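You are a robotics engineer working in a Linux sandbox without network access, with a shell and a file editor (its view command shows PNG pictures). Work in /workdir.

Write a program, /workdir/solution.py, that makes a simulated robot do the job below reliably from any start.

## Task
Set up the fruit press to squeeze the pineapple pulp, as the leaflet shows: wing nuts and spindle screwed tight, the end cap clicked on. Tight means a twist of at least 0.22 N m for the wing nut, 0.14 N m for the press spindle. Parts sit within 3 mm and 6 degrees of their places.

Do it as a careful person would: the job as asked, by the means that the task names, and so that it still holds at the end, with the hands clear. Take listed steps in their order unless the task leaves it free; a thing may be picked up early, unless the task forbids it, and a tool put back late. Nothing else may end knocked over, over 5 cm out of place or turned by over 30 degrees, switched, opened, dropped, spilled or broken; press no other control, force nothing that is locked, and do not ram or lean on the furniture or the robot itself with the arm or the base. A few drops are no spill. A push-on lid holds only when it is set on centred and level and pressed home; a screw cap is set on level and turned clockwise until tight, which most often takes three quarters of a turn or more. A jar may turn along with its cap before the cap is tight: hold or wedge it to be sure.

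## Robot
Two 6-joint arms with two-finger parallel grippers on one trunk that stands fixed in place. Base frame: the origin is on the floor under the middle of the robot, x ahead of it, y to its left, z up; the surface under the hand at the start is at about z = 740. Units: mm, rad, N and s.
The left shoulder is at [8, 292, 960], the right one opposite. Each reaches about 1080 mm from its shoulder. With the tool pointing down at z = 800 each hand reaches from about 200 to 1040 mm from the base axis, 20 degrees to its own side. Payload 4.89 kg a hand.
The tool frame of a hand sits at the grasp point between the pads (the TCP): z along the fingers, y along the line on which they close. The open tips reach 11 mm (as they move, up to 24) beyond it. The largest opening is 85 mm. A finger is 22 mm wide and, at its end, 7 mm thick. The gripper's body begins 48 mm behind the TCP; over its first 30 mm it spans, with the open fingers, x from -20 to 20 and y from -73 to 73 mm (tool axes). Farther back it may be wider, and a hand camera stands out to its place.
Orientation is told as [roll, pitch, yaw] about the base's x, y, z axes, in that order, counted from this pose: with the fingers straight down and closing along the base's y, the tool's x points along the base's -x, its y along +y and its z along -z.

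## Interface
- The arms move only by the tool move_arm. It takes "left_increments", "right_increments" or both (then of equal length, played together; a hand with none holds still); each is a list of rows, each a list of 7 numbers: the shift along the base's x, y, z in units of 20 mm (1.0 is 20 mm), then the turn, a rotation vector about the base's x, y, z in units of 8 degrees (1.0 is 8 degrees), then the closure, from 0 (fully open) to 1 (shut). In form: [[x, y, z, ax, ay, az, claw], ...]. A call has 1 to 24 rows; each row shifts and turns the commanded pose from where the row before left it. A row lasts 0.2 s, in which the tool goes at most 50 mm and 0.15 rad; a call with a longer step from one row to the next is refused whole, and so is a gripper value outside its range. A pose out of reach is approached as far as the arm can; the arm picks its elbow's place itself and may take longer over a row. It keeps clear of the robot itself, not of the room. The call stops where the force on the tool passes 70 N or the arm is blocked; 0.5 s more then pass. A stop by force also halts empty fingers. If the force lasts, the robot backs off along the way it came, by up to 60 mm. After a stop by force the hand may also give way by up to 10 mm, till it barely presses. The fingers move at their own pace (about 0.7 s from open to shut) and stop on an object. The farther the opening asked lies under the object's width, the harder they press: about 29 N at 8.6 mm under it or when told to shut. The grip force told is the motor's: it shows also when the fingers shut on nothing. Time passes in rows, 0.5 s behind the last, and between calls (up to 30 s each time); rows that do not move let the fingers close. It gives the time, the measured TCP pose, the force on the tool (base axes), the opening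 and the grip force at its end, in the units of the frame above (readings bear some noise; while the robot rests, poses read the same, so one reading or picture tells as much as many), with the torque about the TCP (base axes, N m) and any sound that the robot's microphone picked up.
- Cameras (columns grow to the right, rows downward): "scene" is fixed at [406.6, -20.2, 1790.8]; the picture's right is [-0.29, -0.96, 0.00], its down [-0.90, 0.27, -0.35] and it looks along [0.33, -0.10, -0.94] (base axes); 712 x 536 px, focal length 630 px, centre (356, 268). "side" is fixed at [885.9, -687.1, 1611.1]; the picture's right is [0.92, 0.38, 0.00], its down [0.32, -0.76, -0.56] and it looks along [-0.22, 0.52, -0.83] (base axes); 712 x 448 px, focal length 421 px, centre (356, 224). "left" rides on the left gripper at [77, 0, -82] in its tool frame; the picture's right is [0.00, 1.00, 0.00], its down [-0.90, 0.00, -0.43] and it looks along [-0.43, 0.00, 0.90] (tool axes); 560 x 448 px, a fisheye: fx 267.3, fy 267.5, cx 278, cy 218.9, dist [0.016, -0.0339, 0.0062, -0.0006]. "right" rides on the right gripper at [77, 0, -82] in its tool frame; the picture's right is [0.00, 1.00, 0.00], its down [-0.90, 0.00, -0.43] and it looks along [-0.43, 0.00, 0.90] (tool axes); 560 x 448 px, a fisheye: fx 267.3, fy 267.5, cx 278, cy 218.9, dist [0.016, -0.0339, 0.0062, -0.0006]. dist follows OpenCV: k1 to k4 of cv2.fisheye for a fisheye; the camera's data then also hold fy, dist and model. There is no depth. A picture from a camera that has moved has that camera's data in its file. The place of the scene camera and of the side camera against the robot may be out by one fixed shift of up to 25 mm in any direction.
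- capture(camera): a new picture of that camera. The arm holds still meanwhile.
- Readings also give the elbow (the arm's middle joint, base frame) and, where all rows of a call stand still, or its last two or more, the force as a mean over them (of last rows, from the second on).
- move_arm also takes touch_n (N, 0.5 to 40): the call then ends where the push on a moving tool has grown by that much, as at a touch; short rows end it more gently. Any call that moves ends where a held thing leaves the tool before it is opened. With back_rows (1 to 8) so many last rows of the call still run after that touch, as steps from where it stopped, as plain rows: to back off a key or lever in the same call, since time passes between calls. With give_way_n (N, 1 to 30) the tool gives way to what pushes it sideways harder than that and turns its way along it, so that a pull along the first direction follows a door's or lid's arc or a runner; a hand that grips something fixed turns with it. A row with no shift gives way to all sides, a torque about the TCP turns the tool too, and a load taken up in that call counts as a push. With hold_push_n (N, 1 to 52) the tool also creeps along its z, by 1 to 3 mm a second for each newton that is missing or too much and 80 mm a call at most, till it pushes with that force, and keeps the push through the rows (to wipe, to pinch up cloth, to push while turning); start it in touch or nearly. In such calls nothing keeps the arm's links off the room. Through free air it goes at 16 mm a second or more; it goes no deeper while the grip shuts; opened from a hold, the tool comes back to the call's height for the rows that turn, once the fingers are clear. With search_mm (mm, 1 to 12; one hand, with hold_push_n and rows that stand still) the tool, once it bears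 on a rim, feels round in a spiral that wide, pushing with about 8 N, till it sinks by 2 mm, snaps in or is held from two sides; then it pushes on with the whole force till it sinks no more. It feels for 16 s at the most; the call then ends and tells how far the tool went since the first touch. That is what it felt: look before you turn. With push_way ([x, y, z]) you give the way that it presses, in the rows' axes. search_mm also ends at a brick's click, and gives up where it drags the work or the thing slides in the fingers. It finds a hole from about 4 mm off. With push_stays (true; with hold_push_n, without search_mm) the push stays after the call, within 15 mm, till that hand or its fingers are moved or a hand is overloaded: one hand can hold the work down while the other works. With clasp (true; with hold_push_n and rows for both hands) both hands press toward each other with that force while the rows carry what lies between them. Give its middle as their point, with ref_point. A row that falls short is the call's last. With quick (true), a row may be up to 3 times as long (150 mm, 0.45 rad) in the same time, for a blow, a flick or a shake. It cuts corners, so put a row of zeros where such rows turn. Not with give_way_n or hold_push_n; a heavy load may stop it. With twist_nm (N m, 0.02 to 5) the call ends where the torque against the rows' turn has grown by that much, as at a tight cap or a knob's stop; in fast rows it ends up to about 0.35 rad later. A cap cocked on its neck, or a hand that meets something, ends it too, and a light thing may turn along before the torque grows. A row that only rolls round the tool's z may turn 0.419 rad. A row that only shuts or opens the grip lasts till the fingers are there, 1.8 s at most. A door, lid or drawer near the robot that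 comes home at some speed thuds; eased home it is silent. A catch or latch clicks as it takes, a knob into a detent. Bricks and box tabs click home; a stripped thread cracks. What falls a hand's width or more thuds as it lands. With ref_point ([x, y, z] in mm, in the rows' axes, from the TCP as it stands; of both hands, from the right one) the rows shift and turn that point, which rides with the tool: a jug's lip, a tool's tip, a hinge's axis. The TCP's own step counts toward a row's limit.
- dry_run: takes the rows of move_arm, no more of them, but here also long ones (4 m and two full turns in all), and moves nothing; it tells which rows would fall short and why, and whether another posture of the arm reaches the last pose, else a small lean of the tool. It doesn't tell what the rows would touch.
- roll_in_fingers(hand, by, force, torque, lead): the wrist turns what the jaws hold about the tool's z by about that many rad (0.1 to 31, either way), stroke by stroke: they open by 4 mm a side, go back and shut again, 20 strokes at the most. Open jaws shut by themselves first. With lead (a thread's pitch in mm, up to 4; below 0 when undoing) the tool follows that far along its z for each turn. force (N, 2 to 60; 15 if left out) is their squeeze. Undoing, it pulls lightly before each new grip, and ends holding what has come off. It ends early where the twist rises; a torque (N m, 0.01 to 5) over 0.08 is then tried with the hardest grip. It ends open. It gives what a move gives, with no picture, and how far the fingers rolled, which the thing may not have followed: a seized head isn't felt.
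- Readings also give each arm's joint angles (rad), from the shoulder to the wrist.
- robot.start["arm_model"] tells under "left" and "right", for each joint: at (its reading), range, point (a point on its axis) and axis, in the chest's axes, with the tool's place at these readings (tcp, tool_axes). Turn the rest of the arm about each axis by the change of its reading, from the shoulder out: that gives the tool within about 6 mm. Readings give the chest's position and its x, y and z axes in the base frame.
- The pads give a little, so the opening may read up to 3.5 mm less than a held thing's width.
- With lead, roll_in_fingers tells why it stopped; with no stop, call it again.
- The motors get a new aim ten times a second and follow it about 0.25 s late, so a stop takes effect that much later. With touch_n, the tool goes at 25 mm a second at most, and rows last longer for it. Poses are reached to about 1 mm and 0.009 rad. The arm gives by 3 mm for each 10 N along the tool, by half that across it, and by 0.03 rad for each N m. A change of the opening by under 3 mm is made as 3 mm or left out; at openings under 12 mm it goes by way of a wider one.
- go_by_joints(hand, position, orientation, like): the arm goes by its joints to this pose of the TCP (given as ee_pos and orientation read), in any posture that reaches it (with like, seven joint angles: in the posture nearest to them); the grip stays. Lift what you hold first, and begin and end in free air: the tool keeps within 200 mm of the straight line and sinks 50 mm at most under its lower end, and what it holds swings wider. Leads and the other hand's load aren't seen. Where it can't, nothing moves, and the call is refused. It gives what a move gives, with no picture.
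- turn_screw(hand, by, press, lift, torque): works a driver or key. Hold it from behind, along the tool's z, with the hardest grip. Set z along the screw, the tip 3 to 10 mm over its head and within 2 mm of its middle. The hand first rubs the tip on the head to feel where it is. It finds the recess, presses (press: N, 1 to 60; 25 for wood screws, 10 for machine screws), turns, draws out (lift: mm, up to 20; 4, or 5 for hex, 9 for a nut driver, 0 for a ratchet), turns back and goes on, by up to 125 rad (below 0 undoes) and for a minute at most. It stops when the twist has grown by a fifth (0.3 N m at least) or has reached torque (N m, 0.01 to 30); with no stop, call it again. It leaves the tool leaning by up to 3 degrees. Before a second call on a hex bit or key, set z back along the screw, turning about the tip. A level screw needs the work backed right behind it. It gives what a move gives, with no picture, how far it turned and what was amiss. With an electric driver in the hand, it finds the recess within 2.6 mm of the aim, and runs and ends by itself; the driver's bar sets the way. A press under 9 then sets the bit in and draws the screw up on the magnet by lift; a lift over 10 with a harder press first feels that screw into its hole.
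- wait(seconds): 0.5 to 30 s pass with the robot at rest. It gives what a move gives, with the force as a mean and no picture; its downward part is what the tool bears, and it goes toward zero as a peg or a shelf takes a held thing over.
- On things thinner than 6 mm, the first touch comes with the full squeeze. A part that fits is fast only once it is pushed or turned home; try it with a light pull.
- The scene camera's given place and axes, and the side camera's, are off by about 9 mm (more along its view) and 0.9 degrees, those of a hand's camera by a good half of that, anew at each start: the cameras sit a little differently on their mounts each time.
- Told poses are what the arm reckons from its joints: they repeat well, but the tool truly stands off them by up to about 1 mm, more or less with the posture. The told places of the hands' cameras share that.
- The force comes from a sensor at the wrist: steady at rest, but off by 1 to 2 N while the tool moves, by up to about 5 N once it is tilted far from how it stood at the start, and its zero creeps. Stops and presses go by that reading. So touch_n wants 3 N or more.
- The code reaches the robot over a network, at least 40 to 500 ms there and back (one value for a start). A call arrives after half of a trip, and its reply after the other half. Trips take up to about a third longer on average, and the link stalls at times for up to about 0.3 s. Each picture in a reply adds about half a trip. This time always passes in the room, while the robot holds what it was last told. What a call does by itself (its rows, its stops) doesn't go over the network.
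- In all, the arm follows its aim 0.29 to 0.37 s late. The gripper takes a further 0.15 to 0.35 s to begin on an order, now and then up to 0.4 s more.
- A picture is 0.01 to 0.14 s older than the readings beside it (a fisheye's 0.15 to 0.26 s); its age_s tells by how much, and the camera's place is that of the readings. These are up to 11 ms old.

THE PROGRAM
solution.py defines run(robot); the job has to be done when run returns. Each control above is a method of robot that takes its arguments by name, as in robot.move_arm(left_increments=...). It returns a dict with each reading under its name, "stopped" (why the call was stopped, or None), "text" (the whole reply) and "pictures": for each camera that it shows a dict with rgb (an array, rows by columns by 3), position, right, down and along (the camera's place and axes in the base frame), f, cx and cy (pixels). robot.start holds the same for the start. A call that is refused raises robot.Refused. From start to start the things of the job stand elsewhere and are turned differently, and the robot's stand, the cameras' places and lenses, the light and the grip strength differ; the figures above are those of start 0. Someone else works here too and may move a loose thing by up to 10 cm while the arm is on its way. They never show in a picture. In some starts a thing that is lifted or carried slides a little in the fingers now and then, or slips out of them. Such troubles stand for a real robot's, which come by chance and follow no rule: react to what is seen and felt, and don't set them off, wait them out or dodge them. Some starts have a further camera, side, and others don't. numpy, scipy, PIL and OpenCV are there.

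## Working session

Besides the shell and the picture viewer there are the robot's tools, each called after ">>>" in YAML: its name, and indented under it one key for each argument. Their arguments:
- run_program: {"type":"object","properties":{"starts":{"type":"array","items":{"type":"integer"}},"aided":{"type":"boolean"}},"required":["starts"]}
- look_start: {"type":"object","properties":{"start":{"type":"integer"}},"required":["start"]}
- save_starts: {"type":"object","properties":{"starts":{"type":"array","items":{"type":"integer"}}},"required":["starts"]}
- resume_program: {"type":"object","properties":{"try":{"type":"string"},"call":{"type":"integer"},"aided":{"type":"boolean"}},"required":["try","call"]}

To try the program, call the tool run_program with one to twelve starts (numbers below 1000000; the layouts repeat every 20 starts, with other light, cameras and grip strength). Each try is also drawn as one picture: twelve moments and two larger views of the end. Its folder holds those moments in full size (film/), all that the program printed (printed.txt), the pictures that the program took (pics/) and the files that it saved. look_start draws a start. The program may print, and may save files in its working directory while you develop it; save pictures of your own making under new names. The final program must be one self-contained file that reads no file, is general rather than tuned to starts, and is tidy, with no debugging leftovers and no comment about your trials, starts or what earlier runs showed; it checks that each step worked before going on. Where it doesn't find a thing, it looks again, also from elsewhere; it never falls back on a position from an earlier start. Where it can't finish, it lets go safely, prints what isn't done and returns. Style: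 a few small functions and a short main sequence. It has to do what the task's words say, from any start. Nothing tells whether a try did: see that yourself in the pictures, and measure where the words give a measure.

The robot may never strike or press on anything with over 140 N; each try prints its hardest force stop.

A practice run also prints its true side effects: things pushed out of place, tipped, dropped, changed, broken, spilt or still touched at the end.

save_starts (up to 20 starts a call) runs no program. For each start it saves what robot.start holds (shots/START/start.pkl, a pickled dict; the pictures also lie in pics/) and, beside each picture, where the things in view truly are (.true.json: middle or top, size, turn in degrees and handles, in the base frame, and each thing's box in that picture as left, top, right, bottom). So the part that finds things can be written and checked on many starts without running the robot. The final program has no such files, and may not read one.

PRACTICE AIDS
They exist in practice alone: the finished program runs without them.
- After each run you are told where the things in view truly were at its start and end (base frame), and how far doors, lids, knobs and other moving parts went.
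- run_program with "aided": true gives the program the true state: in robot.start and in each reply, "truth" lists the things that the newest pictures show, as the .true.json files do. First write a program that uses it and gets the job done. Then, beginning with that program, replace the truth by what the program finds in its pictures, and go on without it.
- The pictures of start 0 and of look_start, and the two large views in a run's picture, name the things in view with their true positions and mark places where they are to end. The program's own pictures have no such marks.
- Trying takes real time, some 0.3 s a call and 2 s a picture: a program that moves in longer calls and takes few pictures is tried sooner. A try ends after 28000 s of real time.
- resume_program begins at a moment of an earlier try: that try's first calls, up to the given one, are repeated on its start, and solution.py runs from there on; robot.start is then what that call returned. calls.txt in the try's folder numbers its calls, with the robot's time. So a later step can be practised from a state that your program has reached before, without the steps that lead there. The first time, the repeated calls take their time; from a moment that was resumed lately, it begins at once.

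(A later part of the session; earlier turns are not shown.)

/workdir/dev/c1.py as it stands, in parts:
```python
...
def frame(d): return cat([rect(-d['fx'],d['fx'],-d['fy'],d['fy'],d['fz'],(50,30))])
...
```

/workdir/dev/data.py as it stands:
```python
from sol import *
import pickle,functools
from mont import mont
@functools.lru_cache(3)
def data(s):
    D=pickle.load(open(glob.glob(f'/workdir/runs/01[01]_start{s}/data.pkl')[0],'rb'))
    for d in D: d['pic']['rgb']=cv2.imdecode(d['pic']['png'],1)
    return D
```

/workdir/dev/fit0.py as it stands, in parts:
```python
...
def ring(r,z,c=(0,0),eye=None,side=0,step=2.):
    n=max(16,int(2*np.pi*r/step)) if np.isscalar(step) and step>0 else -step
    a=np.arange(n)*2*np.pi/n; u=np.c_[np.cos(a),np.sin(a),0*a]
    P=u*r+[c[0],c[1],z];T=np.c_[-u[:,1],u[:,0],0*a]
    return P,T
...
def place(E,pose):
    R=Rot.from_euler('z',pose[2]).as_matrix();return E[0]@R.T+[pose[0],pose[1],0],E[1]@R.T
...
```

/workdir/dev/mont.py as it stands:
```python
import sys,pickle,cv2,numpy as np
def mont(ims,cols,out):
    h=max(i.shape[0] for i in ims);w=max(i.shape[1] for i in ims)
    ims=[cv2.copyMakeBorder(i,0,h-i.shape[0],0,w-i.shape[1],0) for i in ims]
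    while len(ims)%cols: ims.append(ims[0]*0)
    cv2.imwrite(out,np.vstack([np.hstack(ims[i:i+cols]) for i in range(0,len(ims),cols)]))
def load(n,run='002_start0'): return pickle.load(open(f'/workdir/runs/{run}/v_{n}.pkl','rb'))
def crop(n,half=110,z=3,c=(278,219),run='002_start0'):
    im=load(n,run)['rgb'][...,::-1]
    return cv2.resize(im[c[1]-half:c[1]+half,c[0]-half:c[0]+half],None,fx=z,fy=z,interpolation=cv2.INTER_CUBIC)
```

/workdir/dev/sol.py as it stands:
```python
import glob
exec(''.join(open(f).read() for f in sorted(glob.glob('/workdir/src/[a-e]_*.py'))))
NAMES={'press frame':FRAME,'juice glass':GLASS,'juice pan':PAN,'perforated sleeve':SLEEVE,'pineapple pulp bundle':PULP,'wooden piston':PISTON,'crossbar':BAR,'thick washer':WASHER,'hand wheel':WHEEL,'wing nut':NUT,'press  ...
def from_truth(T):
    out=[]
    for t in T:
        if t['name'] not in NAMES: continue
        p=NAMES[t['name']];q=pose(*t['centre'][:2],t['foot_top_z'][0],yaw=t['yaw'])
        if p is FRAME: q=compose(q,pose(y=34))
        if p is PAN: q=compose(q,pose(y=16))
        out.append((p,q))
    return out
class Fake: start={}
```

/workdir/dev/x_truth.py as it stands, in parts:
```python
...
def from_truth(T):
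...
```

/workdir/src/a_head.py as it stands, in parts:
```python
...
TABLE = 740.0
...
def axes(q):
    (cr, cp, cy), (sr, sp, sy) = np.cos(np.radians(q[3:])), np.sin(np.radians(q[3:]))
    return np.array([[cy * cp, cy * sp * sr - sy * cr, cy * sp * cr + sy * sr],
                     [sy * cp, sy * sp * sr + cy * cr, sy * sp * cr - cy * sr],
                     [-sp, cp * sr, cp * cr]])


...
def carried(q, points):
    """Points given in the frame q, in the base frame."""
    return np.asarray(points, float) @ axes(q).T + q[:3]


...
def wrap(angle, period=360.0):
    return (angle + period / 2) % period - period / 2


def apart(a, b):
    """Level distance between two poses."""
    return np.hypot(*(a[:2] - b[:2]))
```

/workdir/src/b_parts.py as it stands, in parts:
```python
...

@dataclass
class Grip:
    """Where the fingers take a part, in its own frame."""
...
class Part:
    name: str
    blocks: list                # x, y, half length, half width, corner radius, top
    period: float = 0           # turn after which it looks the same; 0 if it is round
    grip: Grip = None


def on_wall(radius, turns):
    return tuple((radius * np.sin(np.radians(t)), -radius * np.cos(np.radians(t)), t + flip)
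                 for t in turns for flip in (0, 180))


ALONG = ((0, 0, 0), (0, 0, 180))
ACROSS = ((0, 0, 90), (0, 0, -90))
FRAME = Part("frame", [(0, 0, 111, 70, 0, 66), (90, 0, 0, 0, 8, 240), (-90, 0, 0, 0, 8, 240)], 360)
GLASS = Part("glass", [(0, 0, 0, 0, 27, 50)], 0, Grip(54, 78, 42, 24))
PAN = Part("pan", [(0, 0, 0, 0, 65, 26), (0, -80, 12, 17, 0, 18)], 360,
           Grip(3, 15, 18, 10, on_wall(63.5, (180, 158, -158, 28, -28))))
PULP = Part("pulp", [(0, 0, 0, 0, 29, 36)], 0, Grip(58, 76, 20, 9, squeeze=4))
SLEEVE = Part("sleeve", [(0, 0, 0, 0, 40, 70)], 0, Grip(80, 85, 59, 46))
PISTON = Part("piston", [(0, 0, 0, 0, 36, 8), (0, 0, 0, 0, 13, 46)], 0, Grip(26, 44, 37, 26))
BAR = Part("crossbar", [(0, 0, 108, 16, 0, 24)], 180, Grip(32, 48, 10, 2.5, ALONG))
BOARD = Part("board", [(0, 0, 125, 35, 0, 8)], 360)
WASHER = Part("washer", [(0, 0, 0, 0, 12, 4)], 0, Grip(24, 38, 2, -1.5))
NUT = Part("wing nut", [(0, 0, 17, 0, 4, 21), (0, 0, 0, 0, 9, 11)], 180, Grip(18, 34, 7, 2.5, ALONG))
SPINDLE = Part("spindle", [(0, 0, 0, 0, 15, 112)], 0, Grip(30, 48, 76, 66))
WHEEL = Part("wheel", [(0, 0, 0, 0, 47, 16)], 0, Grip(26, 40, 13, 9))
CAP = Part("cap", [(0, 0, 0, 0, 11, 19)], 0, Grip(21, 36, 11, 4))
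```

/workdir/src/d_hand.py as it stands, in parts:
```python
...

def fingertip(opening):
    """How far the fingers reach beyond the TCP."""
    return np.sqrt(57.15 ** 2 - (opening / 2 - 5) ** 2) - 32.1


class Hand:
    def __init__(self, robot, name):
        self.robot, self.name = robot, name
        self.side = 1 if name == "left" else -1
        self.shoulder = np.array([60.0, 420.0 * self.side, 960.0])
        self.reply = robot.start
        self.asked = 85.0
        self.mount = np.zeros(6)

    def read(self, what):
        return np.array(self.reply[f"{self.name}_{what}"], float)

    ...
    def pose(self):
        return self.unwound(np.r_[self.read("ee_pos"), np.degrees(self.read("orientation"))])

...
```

View /tmp/a.png

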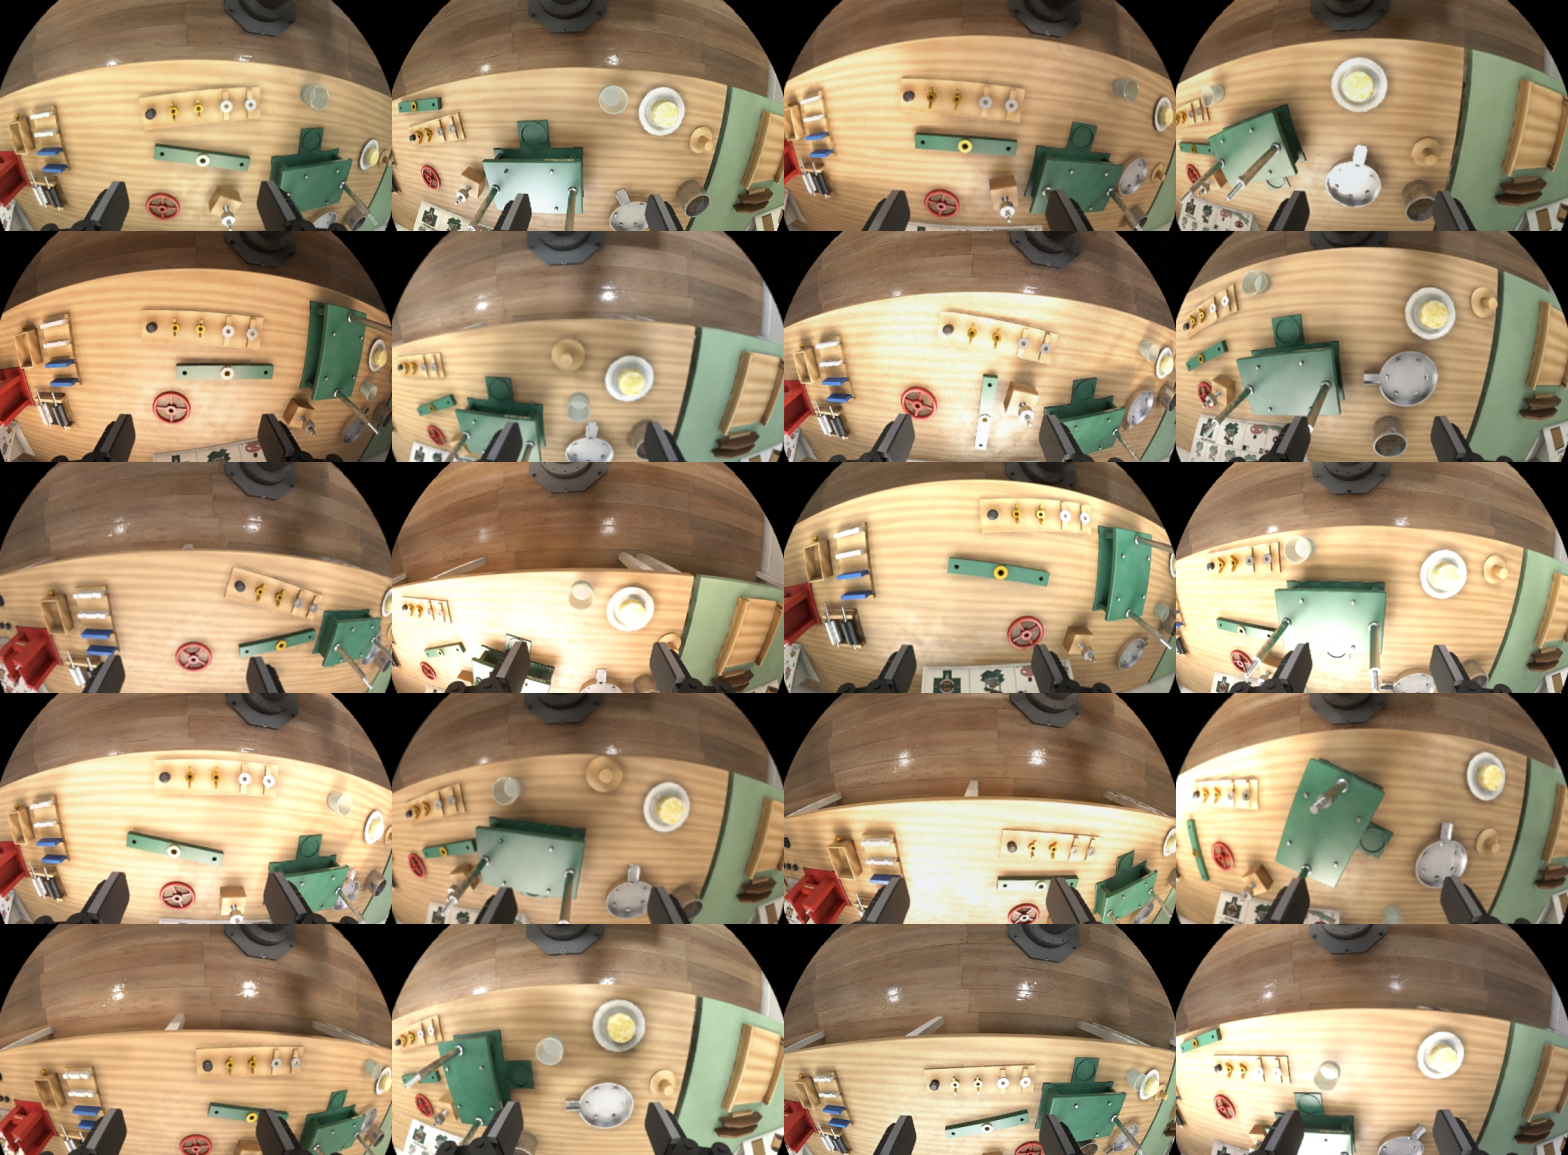

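```bash
cd /workdir/dev; python - <<'E'
from data import *
D=data(9)
ims=[]
for d in D:
    im=cv2.resize(d['pic']['rgb'][:340,:,::-1],None,fx=.55,fy=.55,interpolation=cv2.INTER_AREA).copy();cv2.putText(im,d['tag'],(2,182),0,.45,(255,0,255));ims.append(im)
mont(ims,6,'/tmp/a.png')
E
```

```text
(no output)
```

View /tmp/a.png

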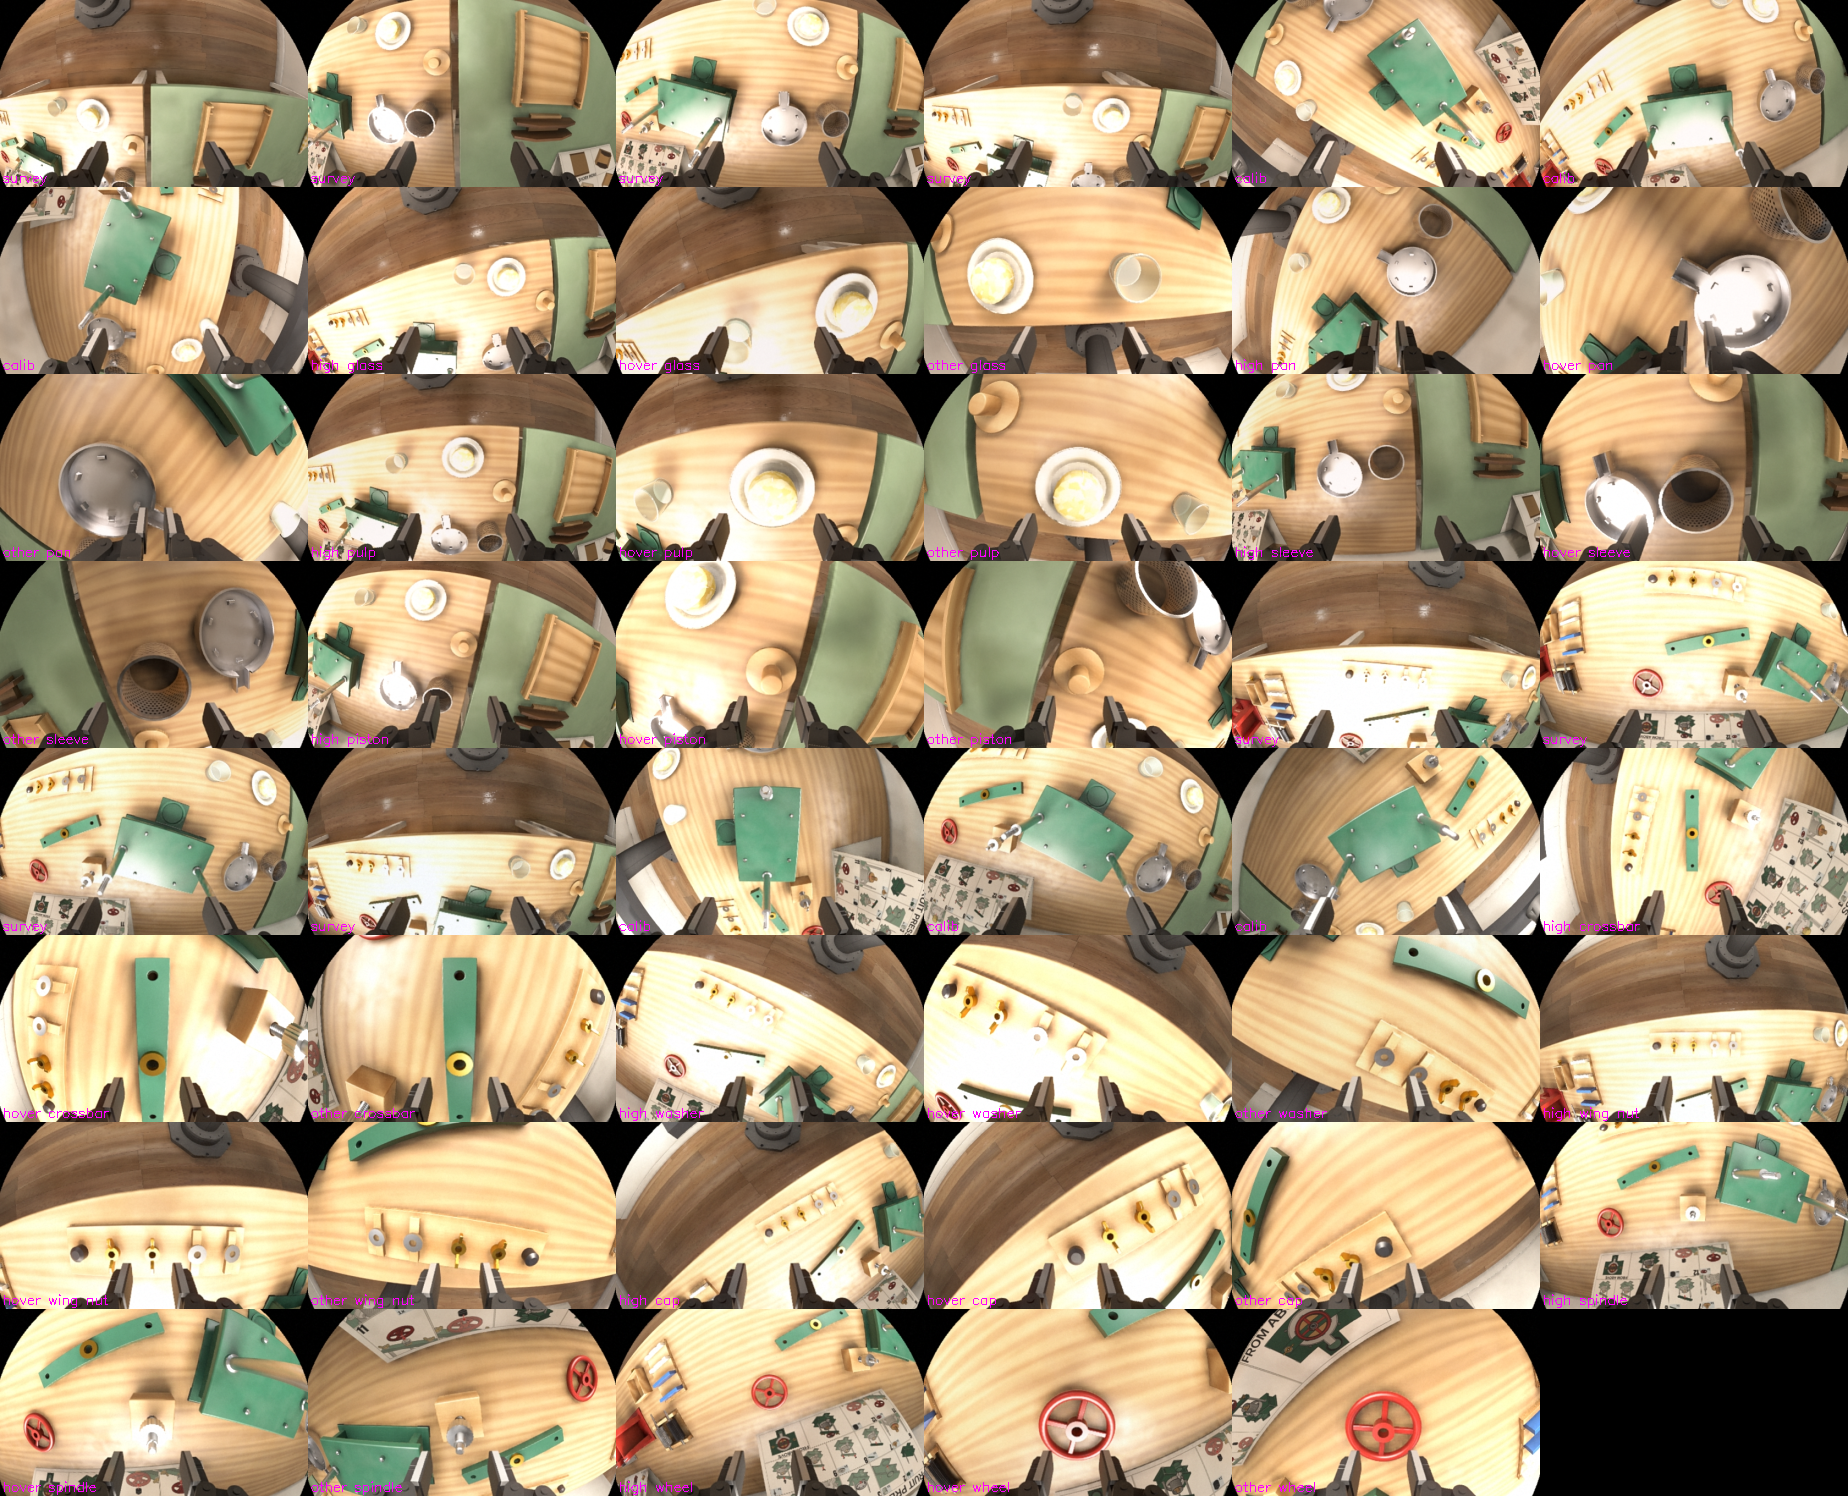

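```bash
cd /workdir
python - <<'E'
s=open('src/b_parts.py').read()
s=s.replace('''@dataclass
class Grip:''','''def ring(radius, z, x=0.0, y=0.0, thick=0.0, arc=(0, 360)):
    """Edge samples: place, direction, and how far the outline stands to the side of the place."""
    count = int(np.clip(radius * 3, 16, 90) * (arc[1] - arc[0]) / 360)
    a = np.radians(arc[0] + (np.arange(count) + 0.5) / count * (arc[1] - arc[0]))
    cos, sin, one = np.cos(a), np.sin(a), np.ones(count)
    return np.c_[x + radius * cos, y + radius * sin, z * one, -sin, cos, 0 * one, thick * one]


def line(a, b, thick=0.0):
    a, way = np.array(a, float), np.subtract(b, a)
    count = int(np.clip(np.linalg.norm(way) / 2, 5, 40))
    share = (np.arange(count)[:, None] + 0.5) / count
    return np.c_[a + way * share, np.tile([*way / np.linalg.norm(way), thick], (count, 1))]


def rod(radius, low, high, x=0.0, y=0.0):
    return np.vstack([line((x, y, low), (x, y, high), side * radius) for side in (-1, 1)])


def path(z, *corners):
    return np.vstack([line((*a, z), (*b, z)) for a, b in zip(corners, corners[1:])])


def oblong(a, b, z):
    return path(z, (-a, -b), (a, -b), (a, b), (-a, b), (-a, -b))


def moved(edges, q):
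    return np.c_[carried(q, edges[:, :3]), edges[:, 3:6] @ axes(q).T, edges[:, 6]]


@dataclass
class Grip:''')
s=s.replace('''    name: str
    blocks''','''    name: str
    outline: list               # edges that are seen from above
    blocks''').replace('''    grip: Grip = None
''','''    grip: Grip = None

    @property
    def edges(self):
        return np.vstack(self.outline)
''').replace('@dataclass\nclass Part','@dataclass(eq=False)\nclass Part')
s=s[:s.index('FRAME = Part')]+'''FRAME = Part("frame",
             [oblong(111, 70, 66), path(3, (-36, -80), (-36, -138), (36, -138), (36, -80)), ring(26.5, 8, y=-105),
              *[edge for x in (-90, 90) for edge in (rod(8, 80, 198, x), rod(3.8, 204, 234, x), ring(3, 236, x))],
              *[ring(3.5, 74, x, y) for x in (-50, 50) for y in (-50, 50)]],
             [(0, 0, 111, 70, 0, 66), (90, 0, 0, 0, 8, 240), (-90, 0, 0, 0, 8, 240)], 360)
GLASS = Part("glass", [ring(27, 50), ring(24.5, 50), ring(21, 4)], [(0, 0, 0, 0, 27, 50)], 0, Grip(54, 78, 42, 24))
PAN = Part("pan",
           [ring(65, 26, arc=(-78, 258)), ring(62, 26, arc=(-78, 258)),
            *[line((x, -66, 18), (x, -97, 18)) for x in (-13, -11, 11, 13)]],
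           [(0, 0, 0, 0, 65, 26), (0, -80, 12, 17, 0, 18)], 360,
           Grip(3, 15, 18, 10, on_wall(63.5, (180, 158, -158, 28, -28))))
PULP = Part("pulp", [ring(22, 29, thick=7)], [(0, 0, 0, 0, 29, 36)], 0, Grip(58, 76, 20, 9, squeeze=4))
SLEEVE = Part("sleeve", [ring(40, 70), ring(37, 70), rod(40, 5, 65)], [(0, 0, 0, 0, 40, 70)], 0, Grip(80, 85, 59, 46))
PISTON = Part("piston", [ring(35.5, 8), ring(13, 46), rod(13, 10, 44)],
              [(0, 0, 0, 0, 36, 8), (0, 0, 0, 0, 13, 46)], 0, Grip(26, 44, 37, 26))
BAR = Part("crossbar", [oblong(108, 16, 18), ring(14, 24), ring(6.3, 24), ring(4.7, 18, -90), ring(4.7, 18, 90)],
           [(0, 0, 108, 16, 0, 24)], 180, Grip(32, 48, 10, 2.5, ALONG))
WASHER = Part("washer", [ring(12, 4), ring(4.4, 4)], [(0, 0, 0, 0, 12, 4)], 0, Grip(24, 38, 2, -1.5))
NUT = Part("wing nut", [ring(9, 11), ring(4, 11), *[line((x * 12, y, 21), (x * 21, y, 21)) for x in (-1, 1) for y in (-2, 2)]],
           [(0, 0, 17, 0, 4, 21), (0, 0, 0, 0, 9, 11)], 180, Grip(18, 34, 7, 2.5, ALONG))
SPINDLE = Part("spindle", [ring(15, 85), rod(15, 66, 84), rod(6, 87, 100), rod(4, 102, 111), ring(4, 112)],
               [(0, 0, 0, 0, 15, 112)], 0, Grip(30, 48, 76, 66))
WHEEL = Part("wheel", [ring(41.3, 5, thick=5.2), ring(41.3, 5, thick=-5.2), ring(13, 16), ring(6.3, 16)],
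             [(0, 0, 0, 0, 47, 16)], 0, Grip(26, 40, 13, 9))
CAP = Part("cap", [ring(6, 19), rod(10.5, 1, 14)], [(0, 0, 0, 0, 11, 19)], 0, Grip(21, 36, 11, 4))
BOARD = Part("board", [oblong(125, 35, 8)], [(0, 0, 125, 35, 0, 8)], 360)


'''
open('src/b_parts.py','w').write(s)
E
cat > src/c_vision.py <<'E'
# ---------------------------------------------------------------- seeing

def fingertip(opening):
    """How far the fingers reach beyond the TCP."""
    return np.sqrt(57.15 ** 2 - (opening / 2 - 5) ** 2) - 32.1


def corners(xs, ys, zs):
    return np.array([(x, y, z) for x in xs for y in ys for z in zs], float)


class View:
    """A picture from a hand camera, with what the fingers hide masked out."""

    def __init__(self, picture, hand, q, opening):
        self.picture, self.hand, self.q = picture, hand, q
        self.rgb = picture["rgb"].astype(np.float32)
        self.told = Rotation.from_matrix(np.array([picture[way] for way in ("right", "down", "along")]).T).as_matrix()
        rows, columns = np.indices(self.rgb.shape[:2])
        self.free = (np.hypot(columns - picture["cx"], rows - picture["cy"]) < 272).astype(np.uint8)
        self.free[:3] = self.free[362:] = 0
        y, z = opening / 2, -fingertip(opening)
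        for side in (-1, 1):
            self.hide(carried(q, corners((-12, 12), (side * (y - 1), side * (y + 14)), (z - 1, z + 40))))
            self.hide(carried(q, np.vstack([corners((-19, 19), (side * (y - 1), side * (y + 34)), (z + 38,)),
                                            corners((-21, 21), (side * 5, side * 76), (70,))])))

    def hide(self, points):
        cv2.fillConvexPoly(self.free, cv2.convexHull(np.round(self.project(points)).astype(np.int32)), 0)

    @property
    def eye(self):
        return self.picture["position"] + self.told @ self.hand.mount[:3]

    def project(self, points):
        v = (points - self.eye) @ (self.told @ axes(self.hand.mount))
        off_axis = np.hypot(v[..., 0], v[..., 1]) + 1e-9
        angle = np.arctan2(off_axis, v[..., 2])
        bent = angle * np.polyval([*self.picture["dist"][::-1], 1], np.minimum(angle, 1.4) ** 2)
        focal = self.picture["f"], self.picture["fy"]
        return v[..., :2] * (bent / off_axis)[..., None] * focal + (self.picture["cx"], self.picture["cy"])

    def outline(self, edges):
        """Where the edges lie in space, with round things' outlines as this camera sees them."""
        aside = np.cross(edges[:, 3:6], self.eye - edges[:, :3])
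        return edges[:, :3] + aside * (edges[:, 6] / (np.linalg.norm(aside, axis=1) + 1e-9))[:, None]

    def sample(self, image, pixels):
        return cv2.remap(image, pixels.astype(np.float32), None, cv2.INTER_LINEAR)


def grain(views, xs, ys, z):
    """Edge directions (doubled angles) on a level plane, as a mean over the views."""
    plane = np.dstack([*np.meshgrid(xs, ys), np.full((len(ys), len(xs)), z)])
    total, weights = 0, 0.3
    for view in views:
        pixels = view.project(plane)
        flat = cv2.GaussianBlur(view.sample(view.rgb, pixels), (0, 0), 0.7)
        slope = (cv2.Sobel(flat, -1, 1, 0) + 1j * cv2.Sobel(flat, -1, 0, 1)) / 8
        doubled = (slope ** 2).sum(2)
        steep = (view.eye[2] - z) / np.linalg.norm(plane - view.eye, axis=2)
        weight = cv2.erode(view.sample(view.free, pixels), np.ones((3, 3))) * np.clip(4 * steep - 2, 0, 1)
        total, weights = total + weight * doubled / (abs(doubled) + 40), weights + weight
    return total / weights


def search(views, part, near, spread, cell, yaws=None, count=3):
    """The best places for the part's level edges within spread of the pose near, best first."""
    edges = part.edges[part.edges[:, 5] == 0]
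    edges = np.c_[edges[:, :3] + edges[:, 6:] * np.cross(edges[:, 3:6], (0, 0, 1)), edges[:, 3:]]
    size = np.linalg.norm(edges[:, :2], axis=1).max()
    xs, ys = (near[i] + cell * (np.arange(n) - n // 2)
              for i, n in enumerate(cv2.getOptimalDFTSize(int(2 * (s + size) / cell) + 4) for s in spread))
    fields = {z: np.fft.fft2(grain(views, xs, ys, near[2] + z)) for z in set(edges[:, 2])}
    if yaws is None:
        yaws = np.arange(0, part.period or 1, np.degrees(2 * cell / size))
    best, best_yaw = np.full((len(ys), len(xs)), -1.0), np.zeros((len(ys), len(xs)))
    for yaw in yaws:
        turned, spectrum = moved(edges, pose(yaw=yaw)), 0
        for z, field in fields.items():
            x, y, _, dx, dy = turned[edges[:, 2] == z, :5].T
            stencil = np.zeros(field.shape, np.complex64)
            np.add.at(stencil, (np.round(y / cell).astype(int), np.round(x / cell).astype(int)), -(dx + 1j * dy) ** 2)
            spectrum = spectrum + field * np.fft.fft2(stencil).conj()
        score = np.fft.ifft2(spectrum).real / len(edges)
        best_yaw[score > best] = yaw
        best = np.maximum(best, score)
    x, y = np.meshgrid(xs, ys)
    best[(abs(x - near[0]) > spread[0]) | (abs(y - near[1]) > spread[1])] = -1
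    found = []
    for _ in range(count):
        at = np.unravel_index(best.argmax(), best.shape)
        found.append((best[at], pose(x[at], y[at], near[2], yaw=best_yaw[at])))
        best[np.hypot(x - x[at], y - y[at]) < max(size / 2, 10)] = -1
    return found


def trace(view, edges, width):
    """For each edge sample, the picture's edge within width pixels: place, normal, seen at all, found."""
    points = view.outline(edges)
    pixels = view.project(points)
    along = view.project(points + 0.1 * edges[:, 3:6]) - pixels
    along /= np.linalg.norm(along, axis=1)[:, None] + 1e-9
    normal = np.c_[along[:, 1], -along[:, 0]]
    steps = np.arange(-width - 0.75, width + 0.76, 0.25)
    across = pixels[:, None] + normal[:, None] * steps[:, None]
    before, middle, after = (view.sample(view.rgb, across + k * along[:, None]) for k in (-1, 0, 1))
    profile = (before + middle + after) / 3
    slope = np.linalg.norm(profile[:, 4:] - profile[:, :-4], axis=2)
    lengthwise = np.linalg.norm(after - before, axis=2)[:, 3:-3] / 2
    left, here, right, steps = slope[:, :-2], slope[:, 1:-1], slope[:, 2:], steps[3:-3]
    peak = (here > left) & (here >= right) & (here > 5) & (here > 1.5 * lengthwise)
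    merit = peak * np.sqrt(np.minimum(here, 50)) * np.exp(-0.5 * (steps / width) ** 2)
    at = np.arange(len(edges)), merit.argmax(1)
    shift = steps[at[1]] + 0.125 * (left[at] - right[at]) / np.minimum(left[at] - 2 * here[at] + right[at], -1e-6) * peak[at]
    seen = view.sample(view.free, across).min(1) > 0
    return pixels + normal * shift[:, None], normal, seen, seen & peak[at]


def misfits(views, edges, traces):
    return np.concatenate([((view.project(view.outline(edges)) - pixels) * normal).sum(1)[found]
                           for view, (pixels, normal, _, found) in zip(views, traces)])


def refine(views, edges, q, leeway, widths=(4, 2.5, 1.5, 1.5)):
    """Fits the edges to the views, from the pose q. Gives the pose and the share of edges that agree.

    The leeway tells how far each of the six numbers of the pose may be off.
    """
    free = np.flatnonzero(leeway)
    spans, x = np.eye(6)[free] * leeway, np.zeros(len(free))
    for width in widths:
        traces = [trace(view, moved(edges, q + x @ spans), width) for view in views]
        fit = least_squares(lambda x: np.r_[misfits(views, moved(edges, q + x @ spans), traces), 0.3 * x], x,
                            loss="cauchy", f_scale=width / 4, max_nfev=12)
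        x = fit.x
    seen = sum(t[2].sum() for t in traces)
    return q + x @ spans, (abs(fit.fun[:-len(x)]) < 0.8).sum() / max(seen, 0.3 * len(edges))


E
python - <<'E'
s=open('/workdir/src/d_hand.py').read()
a=s.index('def fingertip');b=s.index('class Hand')
open('/workdir/src/d_hand.py','w').write(s[:a]+s[b:])
E
cat >> dev/data.py <<'E'
def hands(): return {n:Hand(Fake,n) for n in('left','right')}
def views(D,H,f): return [View(d['pic'],H[d['arm']],d['q'],d['w']) for d in D if f(d)]
def alltruth(ds):
    T=[]
    for d in ds:
        for p,q in from_truth(d['truth']):
            T=[t for t in T if not(t[0] is p and(p not in(WASHER,NUT) or apart(t[1],q)<20))]+[(p,q)]
    return T
def draw(v,E,size=400,half=None,mask=False,dots=True,label=''):
    uv=v.project(v.outline(E));c=np.round((uv.min(0)+uv.max(0))/2)
    half=half or np.ptp(uv,axis=0).max()/2+10;z=size/2/half
    rgb=v.picture['rgb'][...,::-1].copy()
    if mask: rgb[v.free==0]=rgb[v.free==0]//2+np.uint8([100,0,0])
    M=np.array([[z,0,size/2-z*c[0]],[0,z,size/2-z*c[1]]]);im=cv2.warpAffine(rgb,M,(size,size),flags=cv2.INTER_CUBIC)
    if dots:
        for p in uv@M[:,:2].T+M[:,2]: cv2.circle(im,tuple(int(x) for x in np.round(p*8)),8,(255,0,255),-1,cv2.LINE_AA,3)
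    cv2.putText(im,label,(2,14),0,.5,(255,0,0),1,cv2.LINE_AA)
    return im
E
cd dev; cat > v1.py <<'E'
from data import *
import sys
s=int(sys.argv[1]);D=data(s);H=hands();ims=[]
for part in [GLASS,PULP,PISTON,WASHER,NUT,CAP,SPINDLE,WHEEL,PAN]:
    for tag in('hover ','other '):
        d=[d for d in D if d['tag']==tag+part.name]
        if not d: continue
        d=d[0];v=views([d],H,lambda d:1)
        q=min([q for p,q in from_truth(d['truth']) if p is part],key=lambda q:apart(q,d['q']))
        sc,q1=search(v,part,q,(12,12),.7,[q[5]])[0]
        q2,g=refine(v,part.edges,q1,[5,5,0,0,0,5*(part.period>0)])
        ims.append(draw(v[0],moved(part.edges,q2),320,label=f'{sc:.2f} {g:.2f}'))
mont(ims,6,'/tmp/a.png')
E
python v1.py 7
```

```text
(no output)
```

View /tmp/a.png

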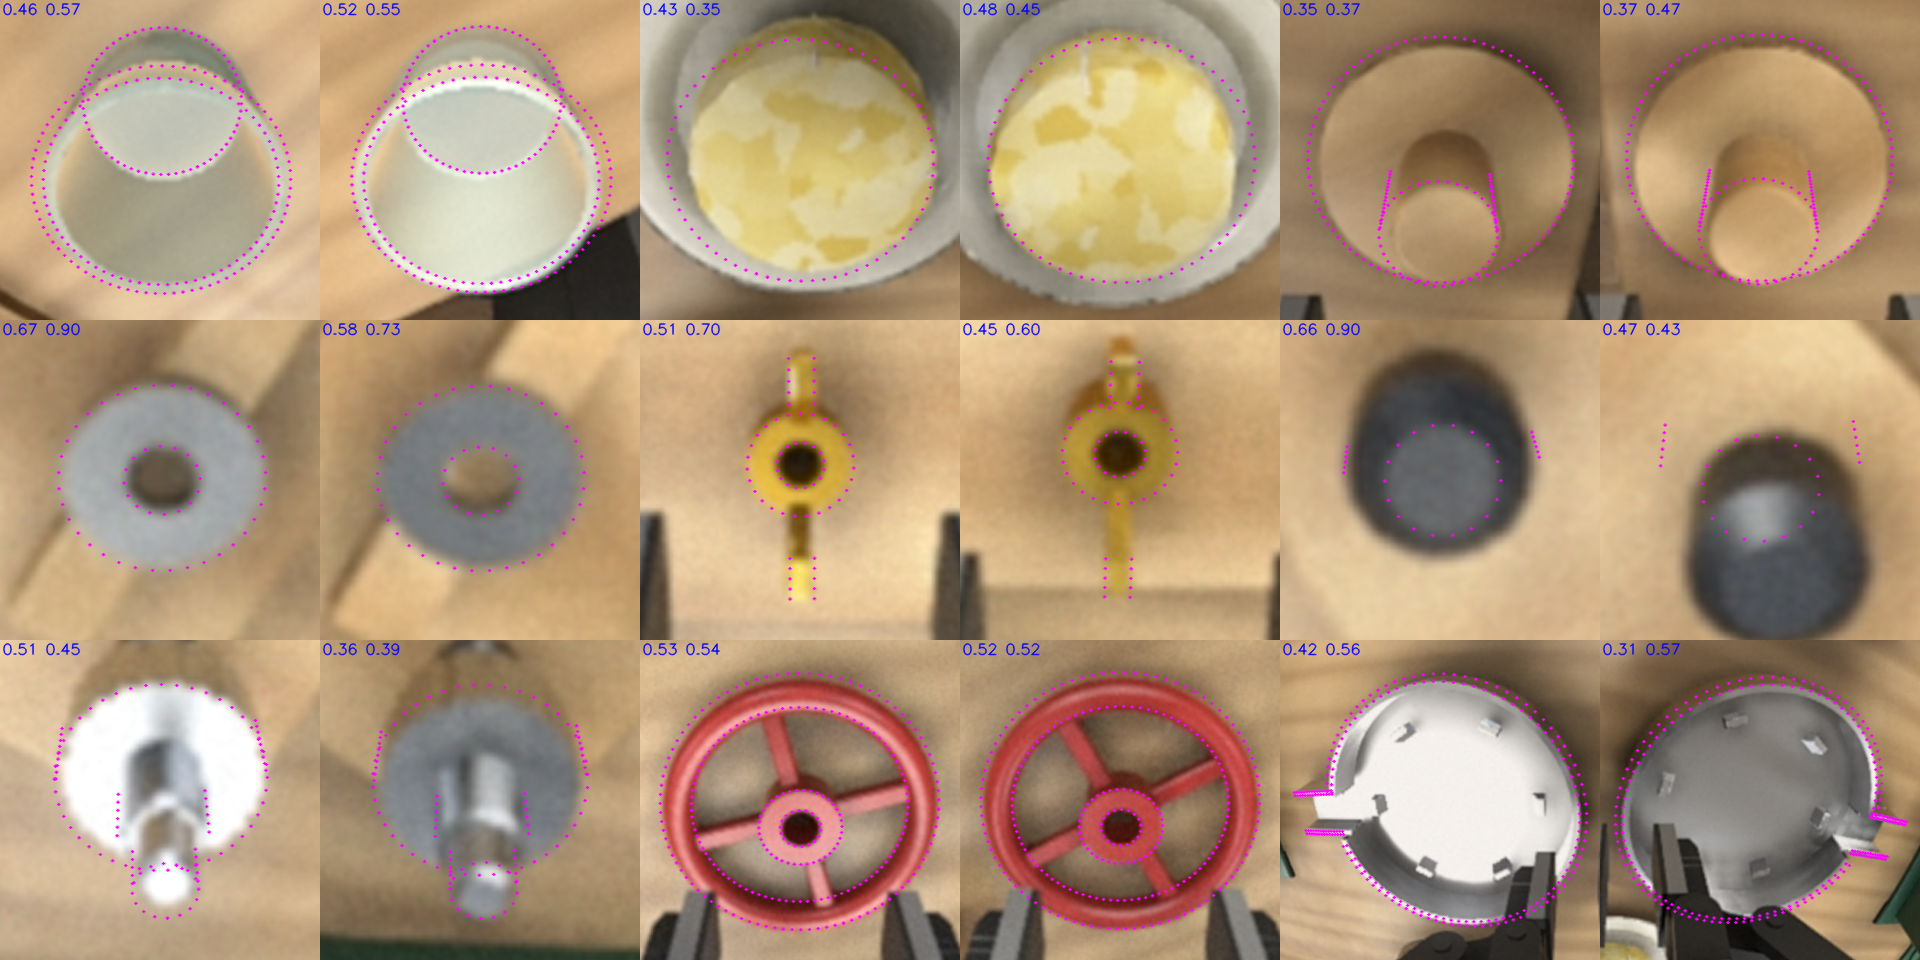

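```bash
cd /workdir && cat >> src/c_vision.py <<'E'
def calibrate(hand, views, frame):
    """Finds how the hand's camera sits on its mount from views of the frame. Gives the frame's pose."""
    edges, leeway = FRAME.edges, np.array([8, 8, 8, 1, 1, 1])
    guesses = [search([view], FRAME, frame, (20, 20), 2.5, frame[5] + np.arange(-3, 4, 1.5))[0][1] for view in views]
    guesses = [refine([view], edges, q, (5, 5, 5, 0, 0, 2))[0] for view, q in zip(views, guesses)]
    traces = [trace(view, moved(edges, q), 2) for view, q in zip(views, guesses)]

    def residuals(x):
        hand.mount = x[:6] * leeway
        return np.r_[misfits(views, moved(edges, frame + pose(x[6], x[7], yaw=x[8])), traces), 0.3 * x[:6]]

    x = np.r_[hand.mount / leeway, 0, 0, 0]
    for width in (4, 2.5, 2, 1.5, 1.5):
        x = least_squares(residuals, x, loss="cauchy", f_scale=width / 4, max_nfev=15).x
        residuals(x)
        found = frame + pose(x[6], x[7], yaw=x[8])
        traces = [trace(view, moved(edges, found), min(width, 2.5)) for view in views]
    return found


E
cd dev; cat > v2.py <<'E'
from data import *
import sys,time
from multiprocessing import Pool
def one(s):
    cv2.setNumThreads(1)
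    D=data(s);H=hands();o=f'{s:2d}';M={}
    F=[q for p,q in alltruth(D) if p is FRAME][0]
    for n,h in H.items():
        t0=time.time()
        V=views(D,H,lambda d:d['arm']==n and d['tag']=='survey')
        c=search(V,FRAME,pose(700,0,TABLE),(280,300),4)
        V=views(D,H,lambda d:d['arm']==n and d['tag'] in('survey','calib'))
        V=[v for v in V if apart(v.q,c[0][1])<250]
        q=calibrate(h,V,c[0][1]);M[n]=h.mount;M[n+'F']=q
        g=[refine([v],FRAME.edges,q,(3,3,0,0,0,1),(2,1.5)) for v in V]
        o+=f' | {c[0][0]:.2f} {c[1][0]:.2f} e{(q-F)[:2].round(1)} {wrap(q[5]-F[5]):.1f} m{h.mount.round(1)} dev {max(apart(a,q) for a,_ in g):.1f} g{np.mean([b for _,b in g]):.2f} {time.time()-t0:.0f}s'
    return o+f" LR{(M['leftF']-M['rightF'])[[0,1,5]].round(1)}",M
if __name__=='__main__':
    np.set_printoptions(suppress=True,linewidth=200)
    R=Pool(2).map(one,range(20))
    for o,_ in R: print(o)
    pickle.dump([m for _,m in R],open('mounts.pkl','wb'))
E
export OMP_NUM_THREADS=1; time python v2.py
```

```text
 0 | 0.48 0.23 e[-1.   0.5] -0.1 m[ 1.8  6.5 -1.4 -0.1  0.2  0.4] dev 0.9 g0.73 1s | 0.51 0.24 e[0.1 1.1] -0.1 m[1.2 5.  1.7 0.1 0.3 0.1] dev 1.1 g0.70 1s LR[-1.1 -0.6  0. ]
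 1 | 0.39 0.24 e[-2.3  0.8] -0.1 m[ -1.1  -5.9 -17.9   0.1   0.   -0.5] dev 0.6 g0.71 1s | 0.52 0.22 e[-2.6  0.6] -0.1 m[-2.9 -4.3  0.4  0.3  0.5 -0.1] dev 0.9 g0.75 1s LR[0.3 0.3 0. ]
 2 | 0.47 0.27 e[-2.3 -0.5] -0.0 m[-5.7  2.  -7.2 -0.4  0.4 -0.6] dev 0.4 g0.71 1s | 0.40 0.24 e[-2.9  1.4] -0.3 m[ 1.1  0.8 10.7  0.4  0.1  0.1] dev 1.2 g0.69 1s LR[ 0.6 -1.9  0.3]
 3 | 0.42 0.23 e[ 0.  -0.7] 1.3 m[-2.4 -2.9 -2.8 -0.3  0.8 -1.3] dev 0.2 g0.68 1s | 0.37 0.23 e[-0.7  1.6] -0.0 m[  3.1   7.1 -11.1   0.2  -0.3   0. ] dev 2.1 g0.66 1s LR[ 0.7 -2.3  1.3]
 4 | 0.44 0.27 e[0.9 0.7] -0.5 m[ 3.7  4.3 -3.3 -0.1 -0.  -0. ] dev 0.3 g0.66 1s | 0.39 0.21 e[1.4 0.3] -0.3 m[-2.5  2.2 -3.5 -0.2  0.5 -0.1] dev 0.3 g0.70 1s LR[-0.5  0.4 -0.3]
 5 | 0.45 0.24 e[-0.4 -0.2] 0.2 m[ 3.8 -2.1 -6.4  0.6 -0.2  0. ] dev 1.4 g0.63 1s | 0.37 0.20 e[-0.4 -1. ] 0.2 m[ 2.  -0.9 16.3 -0.3 -0.1 -0.3] dev 1.6 g0.69 1s LR[0.  0.8 0. ]
 6 | 0.50 0.24 e[-1.  -1.1] 0.2 m[ 2.4  3.1 -5.8  0.2  0.2  0.3] dev 0.7 g0.68 1s | 0.53 0.23 e[-2.5 -0.7] 0.3 m[ 1.   2.1 -1.6 -0.2  0.2 -0.4] dev 0.3 g0.70 1s LR[ 1.4 -0.4 -0.1]
 7 | 0.46 0.27 e[-1.5 -1.1] -0.0 m[-2.1  0.8 -7.1  0.   0.9 -0.3] dev 1.2 g0.68 1s | 0.51 0.23 e[-2.3  0.1] -0.1 m[-3.6 -1.9 -6.9 -0.2  0.1 -0.3] dev 1.0 g0.67 1s LR[ 0.8 -1.2  0. ]
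 8 | 0.41 0.22 e[ 1.5 -0.9] -0.2 m[ 5.2 -8.2  2.   0.9  0.4  0.1] dev 1.7 g0.61 1s | 0.50 0.20 e[-0.7  0.8] -0.2 m[ 5.9 -4.9 -2.1 -0.1  0.2 -0.3] dev 2.2 g0.65 1s LR[ 2.2 -1.7  0. ]
 9 | 0.33 0.22 e[-1.1 -0.2] -0.3 m[-1.9  4.6 -8.4 -0.1 -0.2 -0.1] dev 0.2 g0.67 1s | 0.46 0.21 e[-2.8 -1. ] -0.0 m[ 1.1 -1.3  2.6 -0.5  0.   0.2] dev 0.1 g0.66 1s LR[ 1.7  0.7 -0.2]
10 | 0.46 0.25 e[1.4 0.7] 0.3 m[ 0.2  3.2 -7.8  0.2 -0.   0.1] dev 0.4 g0.70 1s | 0.30 0.21 e[2.1 0.1] -3.0 m[  7.6   1.8 -14.5  -0.2  -0.7   3.2] dev 0.3 g0.58 1s LR[-0.7  0.6  3.3]
11 | 0.38 0.20 e[ 0.9 -0.2] 0.1 m[ -0.1   3.  -10.9   0.3   0.1  -0.6] dev 1.2 g0.66 1s | 0.43 0.24 e[ 1.9 -0. ] 0.2 m[-1.5  7.2  8.7  0.1  0.1  0.1] dev 1.5 g0.65 1s LR[-0.9 -0.2 -0.1]
12 | 0.45 0.23 e[-1.5 -0. ] 0.0 m[-2.6  5.7 -4.3 -0.2 -0.2  0.2] dev 0.6 g0.74 1s | 0.52 0.25 e[-2.3  0.6] 0.3 m[-2.1  7.1  7.8 -0.1  0.3 -0.5] dev 0.6 g0.69 1s LR[ 0.8 -0.6 -0.3]
13 | 0.40 0.22 e[-0.  -1.3] -0.4 m[ 3.7 -2.8  3.9 -0.1  0.1  0.5] dev 1.4 g0.59 1s | 0.46 0.22 e[-0.9 -0.3] -0.4 m[ 1.4  5.5 -2.6 -0.2  0.2 -0.1] dev 1.2 g0.72 1s LR[ 0.8 -1.  -0. ]
14 | 0.46 0.25 e[0.6 0.4] -1.1 m[-3.5 -0.8  5.1 -0.  -0.1  0.5] dev 0.5 g0.65 1s | 0.47 0.22 e[ 1.1 -0.1] -0.6 m[ 1.5  2.5 10.2 -0.5 -0.1  0. ] dev 1.1 g0.73 1s LR[-0.6  0.4 -0.5]
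15 | 0.47 0.22 e[0.  0.7] 0.4 m[-4.   2.5  4.6 -0.1  0.5  0.6] dev 0.7 g0.68 1s | 0.40 0.23 e[-0.6  2.2] 0.2 m[-2.   3.   1.4 -0.1  0.1  0.2] dev 1.4 g0.65 1s LR[ 0.6 -1.5  0.2]
16 | 0.45 0.24 e[-1.1  0.4] -0.7 m[-1.5  4.5  8.  -0.4  0.3  0.2] dev 0.2 g0.72 1s | 0.50 0.25 e[-1.8  1.2] -0.4 m[ 2.9  2.7  4.1  0.  -0.   0.1] dev 0.7 g0.75 1s LR[ 0.7 -0.8 -0.3]
17 | 0.44 0.22 e[0.1 0.7] -1.7 m[ 3.4  6.5 -6.1  0.1 -0.4  1.6] dev 0.2 g0.66 1s | 0.45 0.21 e[0.4 2.3] 0.5 m[-3.3  0.  -0.   1.2  0.8 -0.1] dev 0.6 g0.65 1s LR[-0.3 -1.6 -2.2]
18 | 0.45 0.23 e[ 0.4 -0.2] 1.4 m[-2.7  1.   6.7 -0.2  1.  -1.2] dev 0.4 g0.62 1s | 0.51 0.25 e[-0.3 -1. ] 0.1 m[ 0.6 -2.4 -1.1  0.2  0.4  0.3] dev 0.4 g0.74 1s LR[0.7 0.8 1.2]
19 | 0.46 0.22 e[-1.8 -0.1] -0.5 m[ 0.7  1.9  2.2 -0.2  0.5  0.4] dev 0.2 g0.68 1s | 0.48 0.22 e[-0.7  1.3] -0.3 m[-2.1  2.9  0.  -0.2  0.1  0.1] dev 0.3 g0.74 1s LR[-1.1 -1.4 -0.2]
real	0m25.423s
user	0m45.731s
sys	0m0.410s
```

```bash
cd /workdir/dev; cat > v3.py <<'E'
from data import *
M=pickle.load(open('mounts.pkl','rb'));ims=[]
for s,n in[(1,'right'),(12,'left')]:
    D=data(s);H=hands();H[n].mount=M[s][n]
    for v in views(D,H,lambda d:d['arm']==n and d['tag']=='calib'):
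        ims.append(draw(v,moved(FRAME.edges,M[s][n+'F']),640,mask=True))
mont(ims,3,'/tmp/a.png')
E
python v3.py
```

```text
(no output)
```

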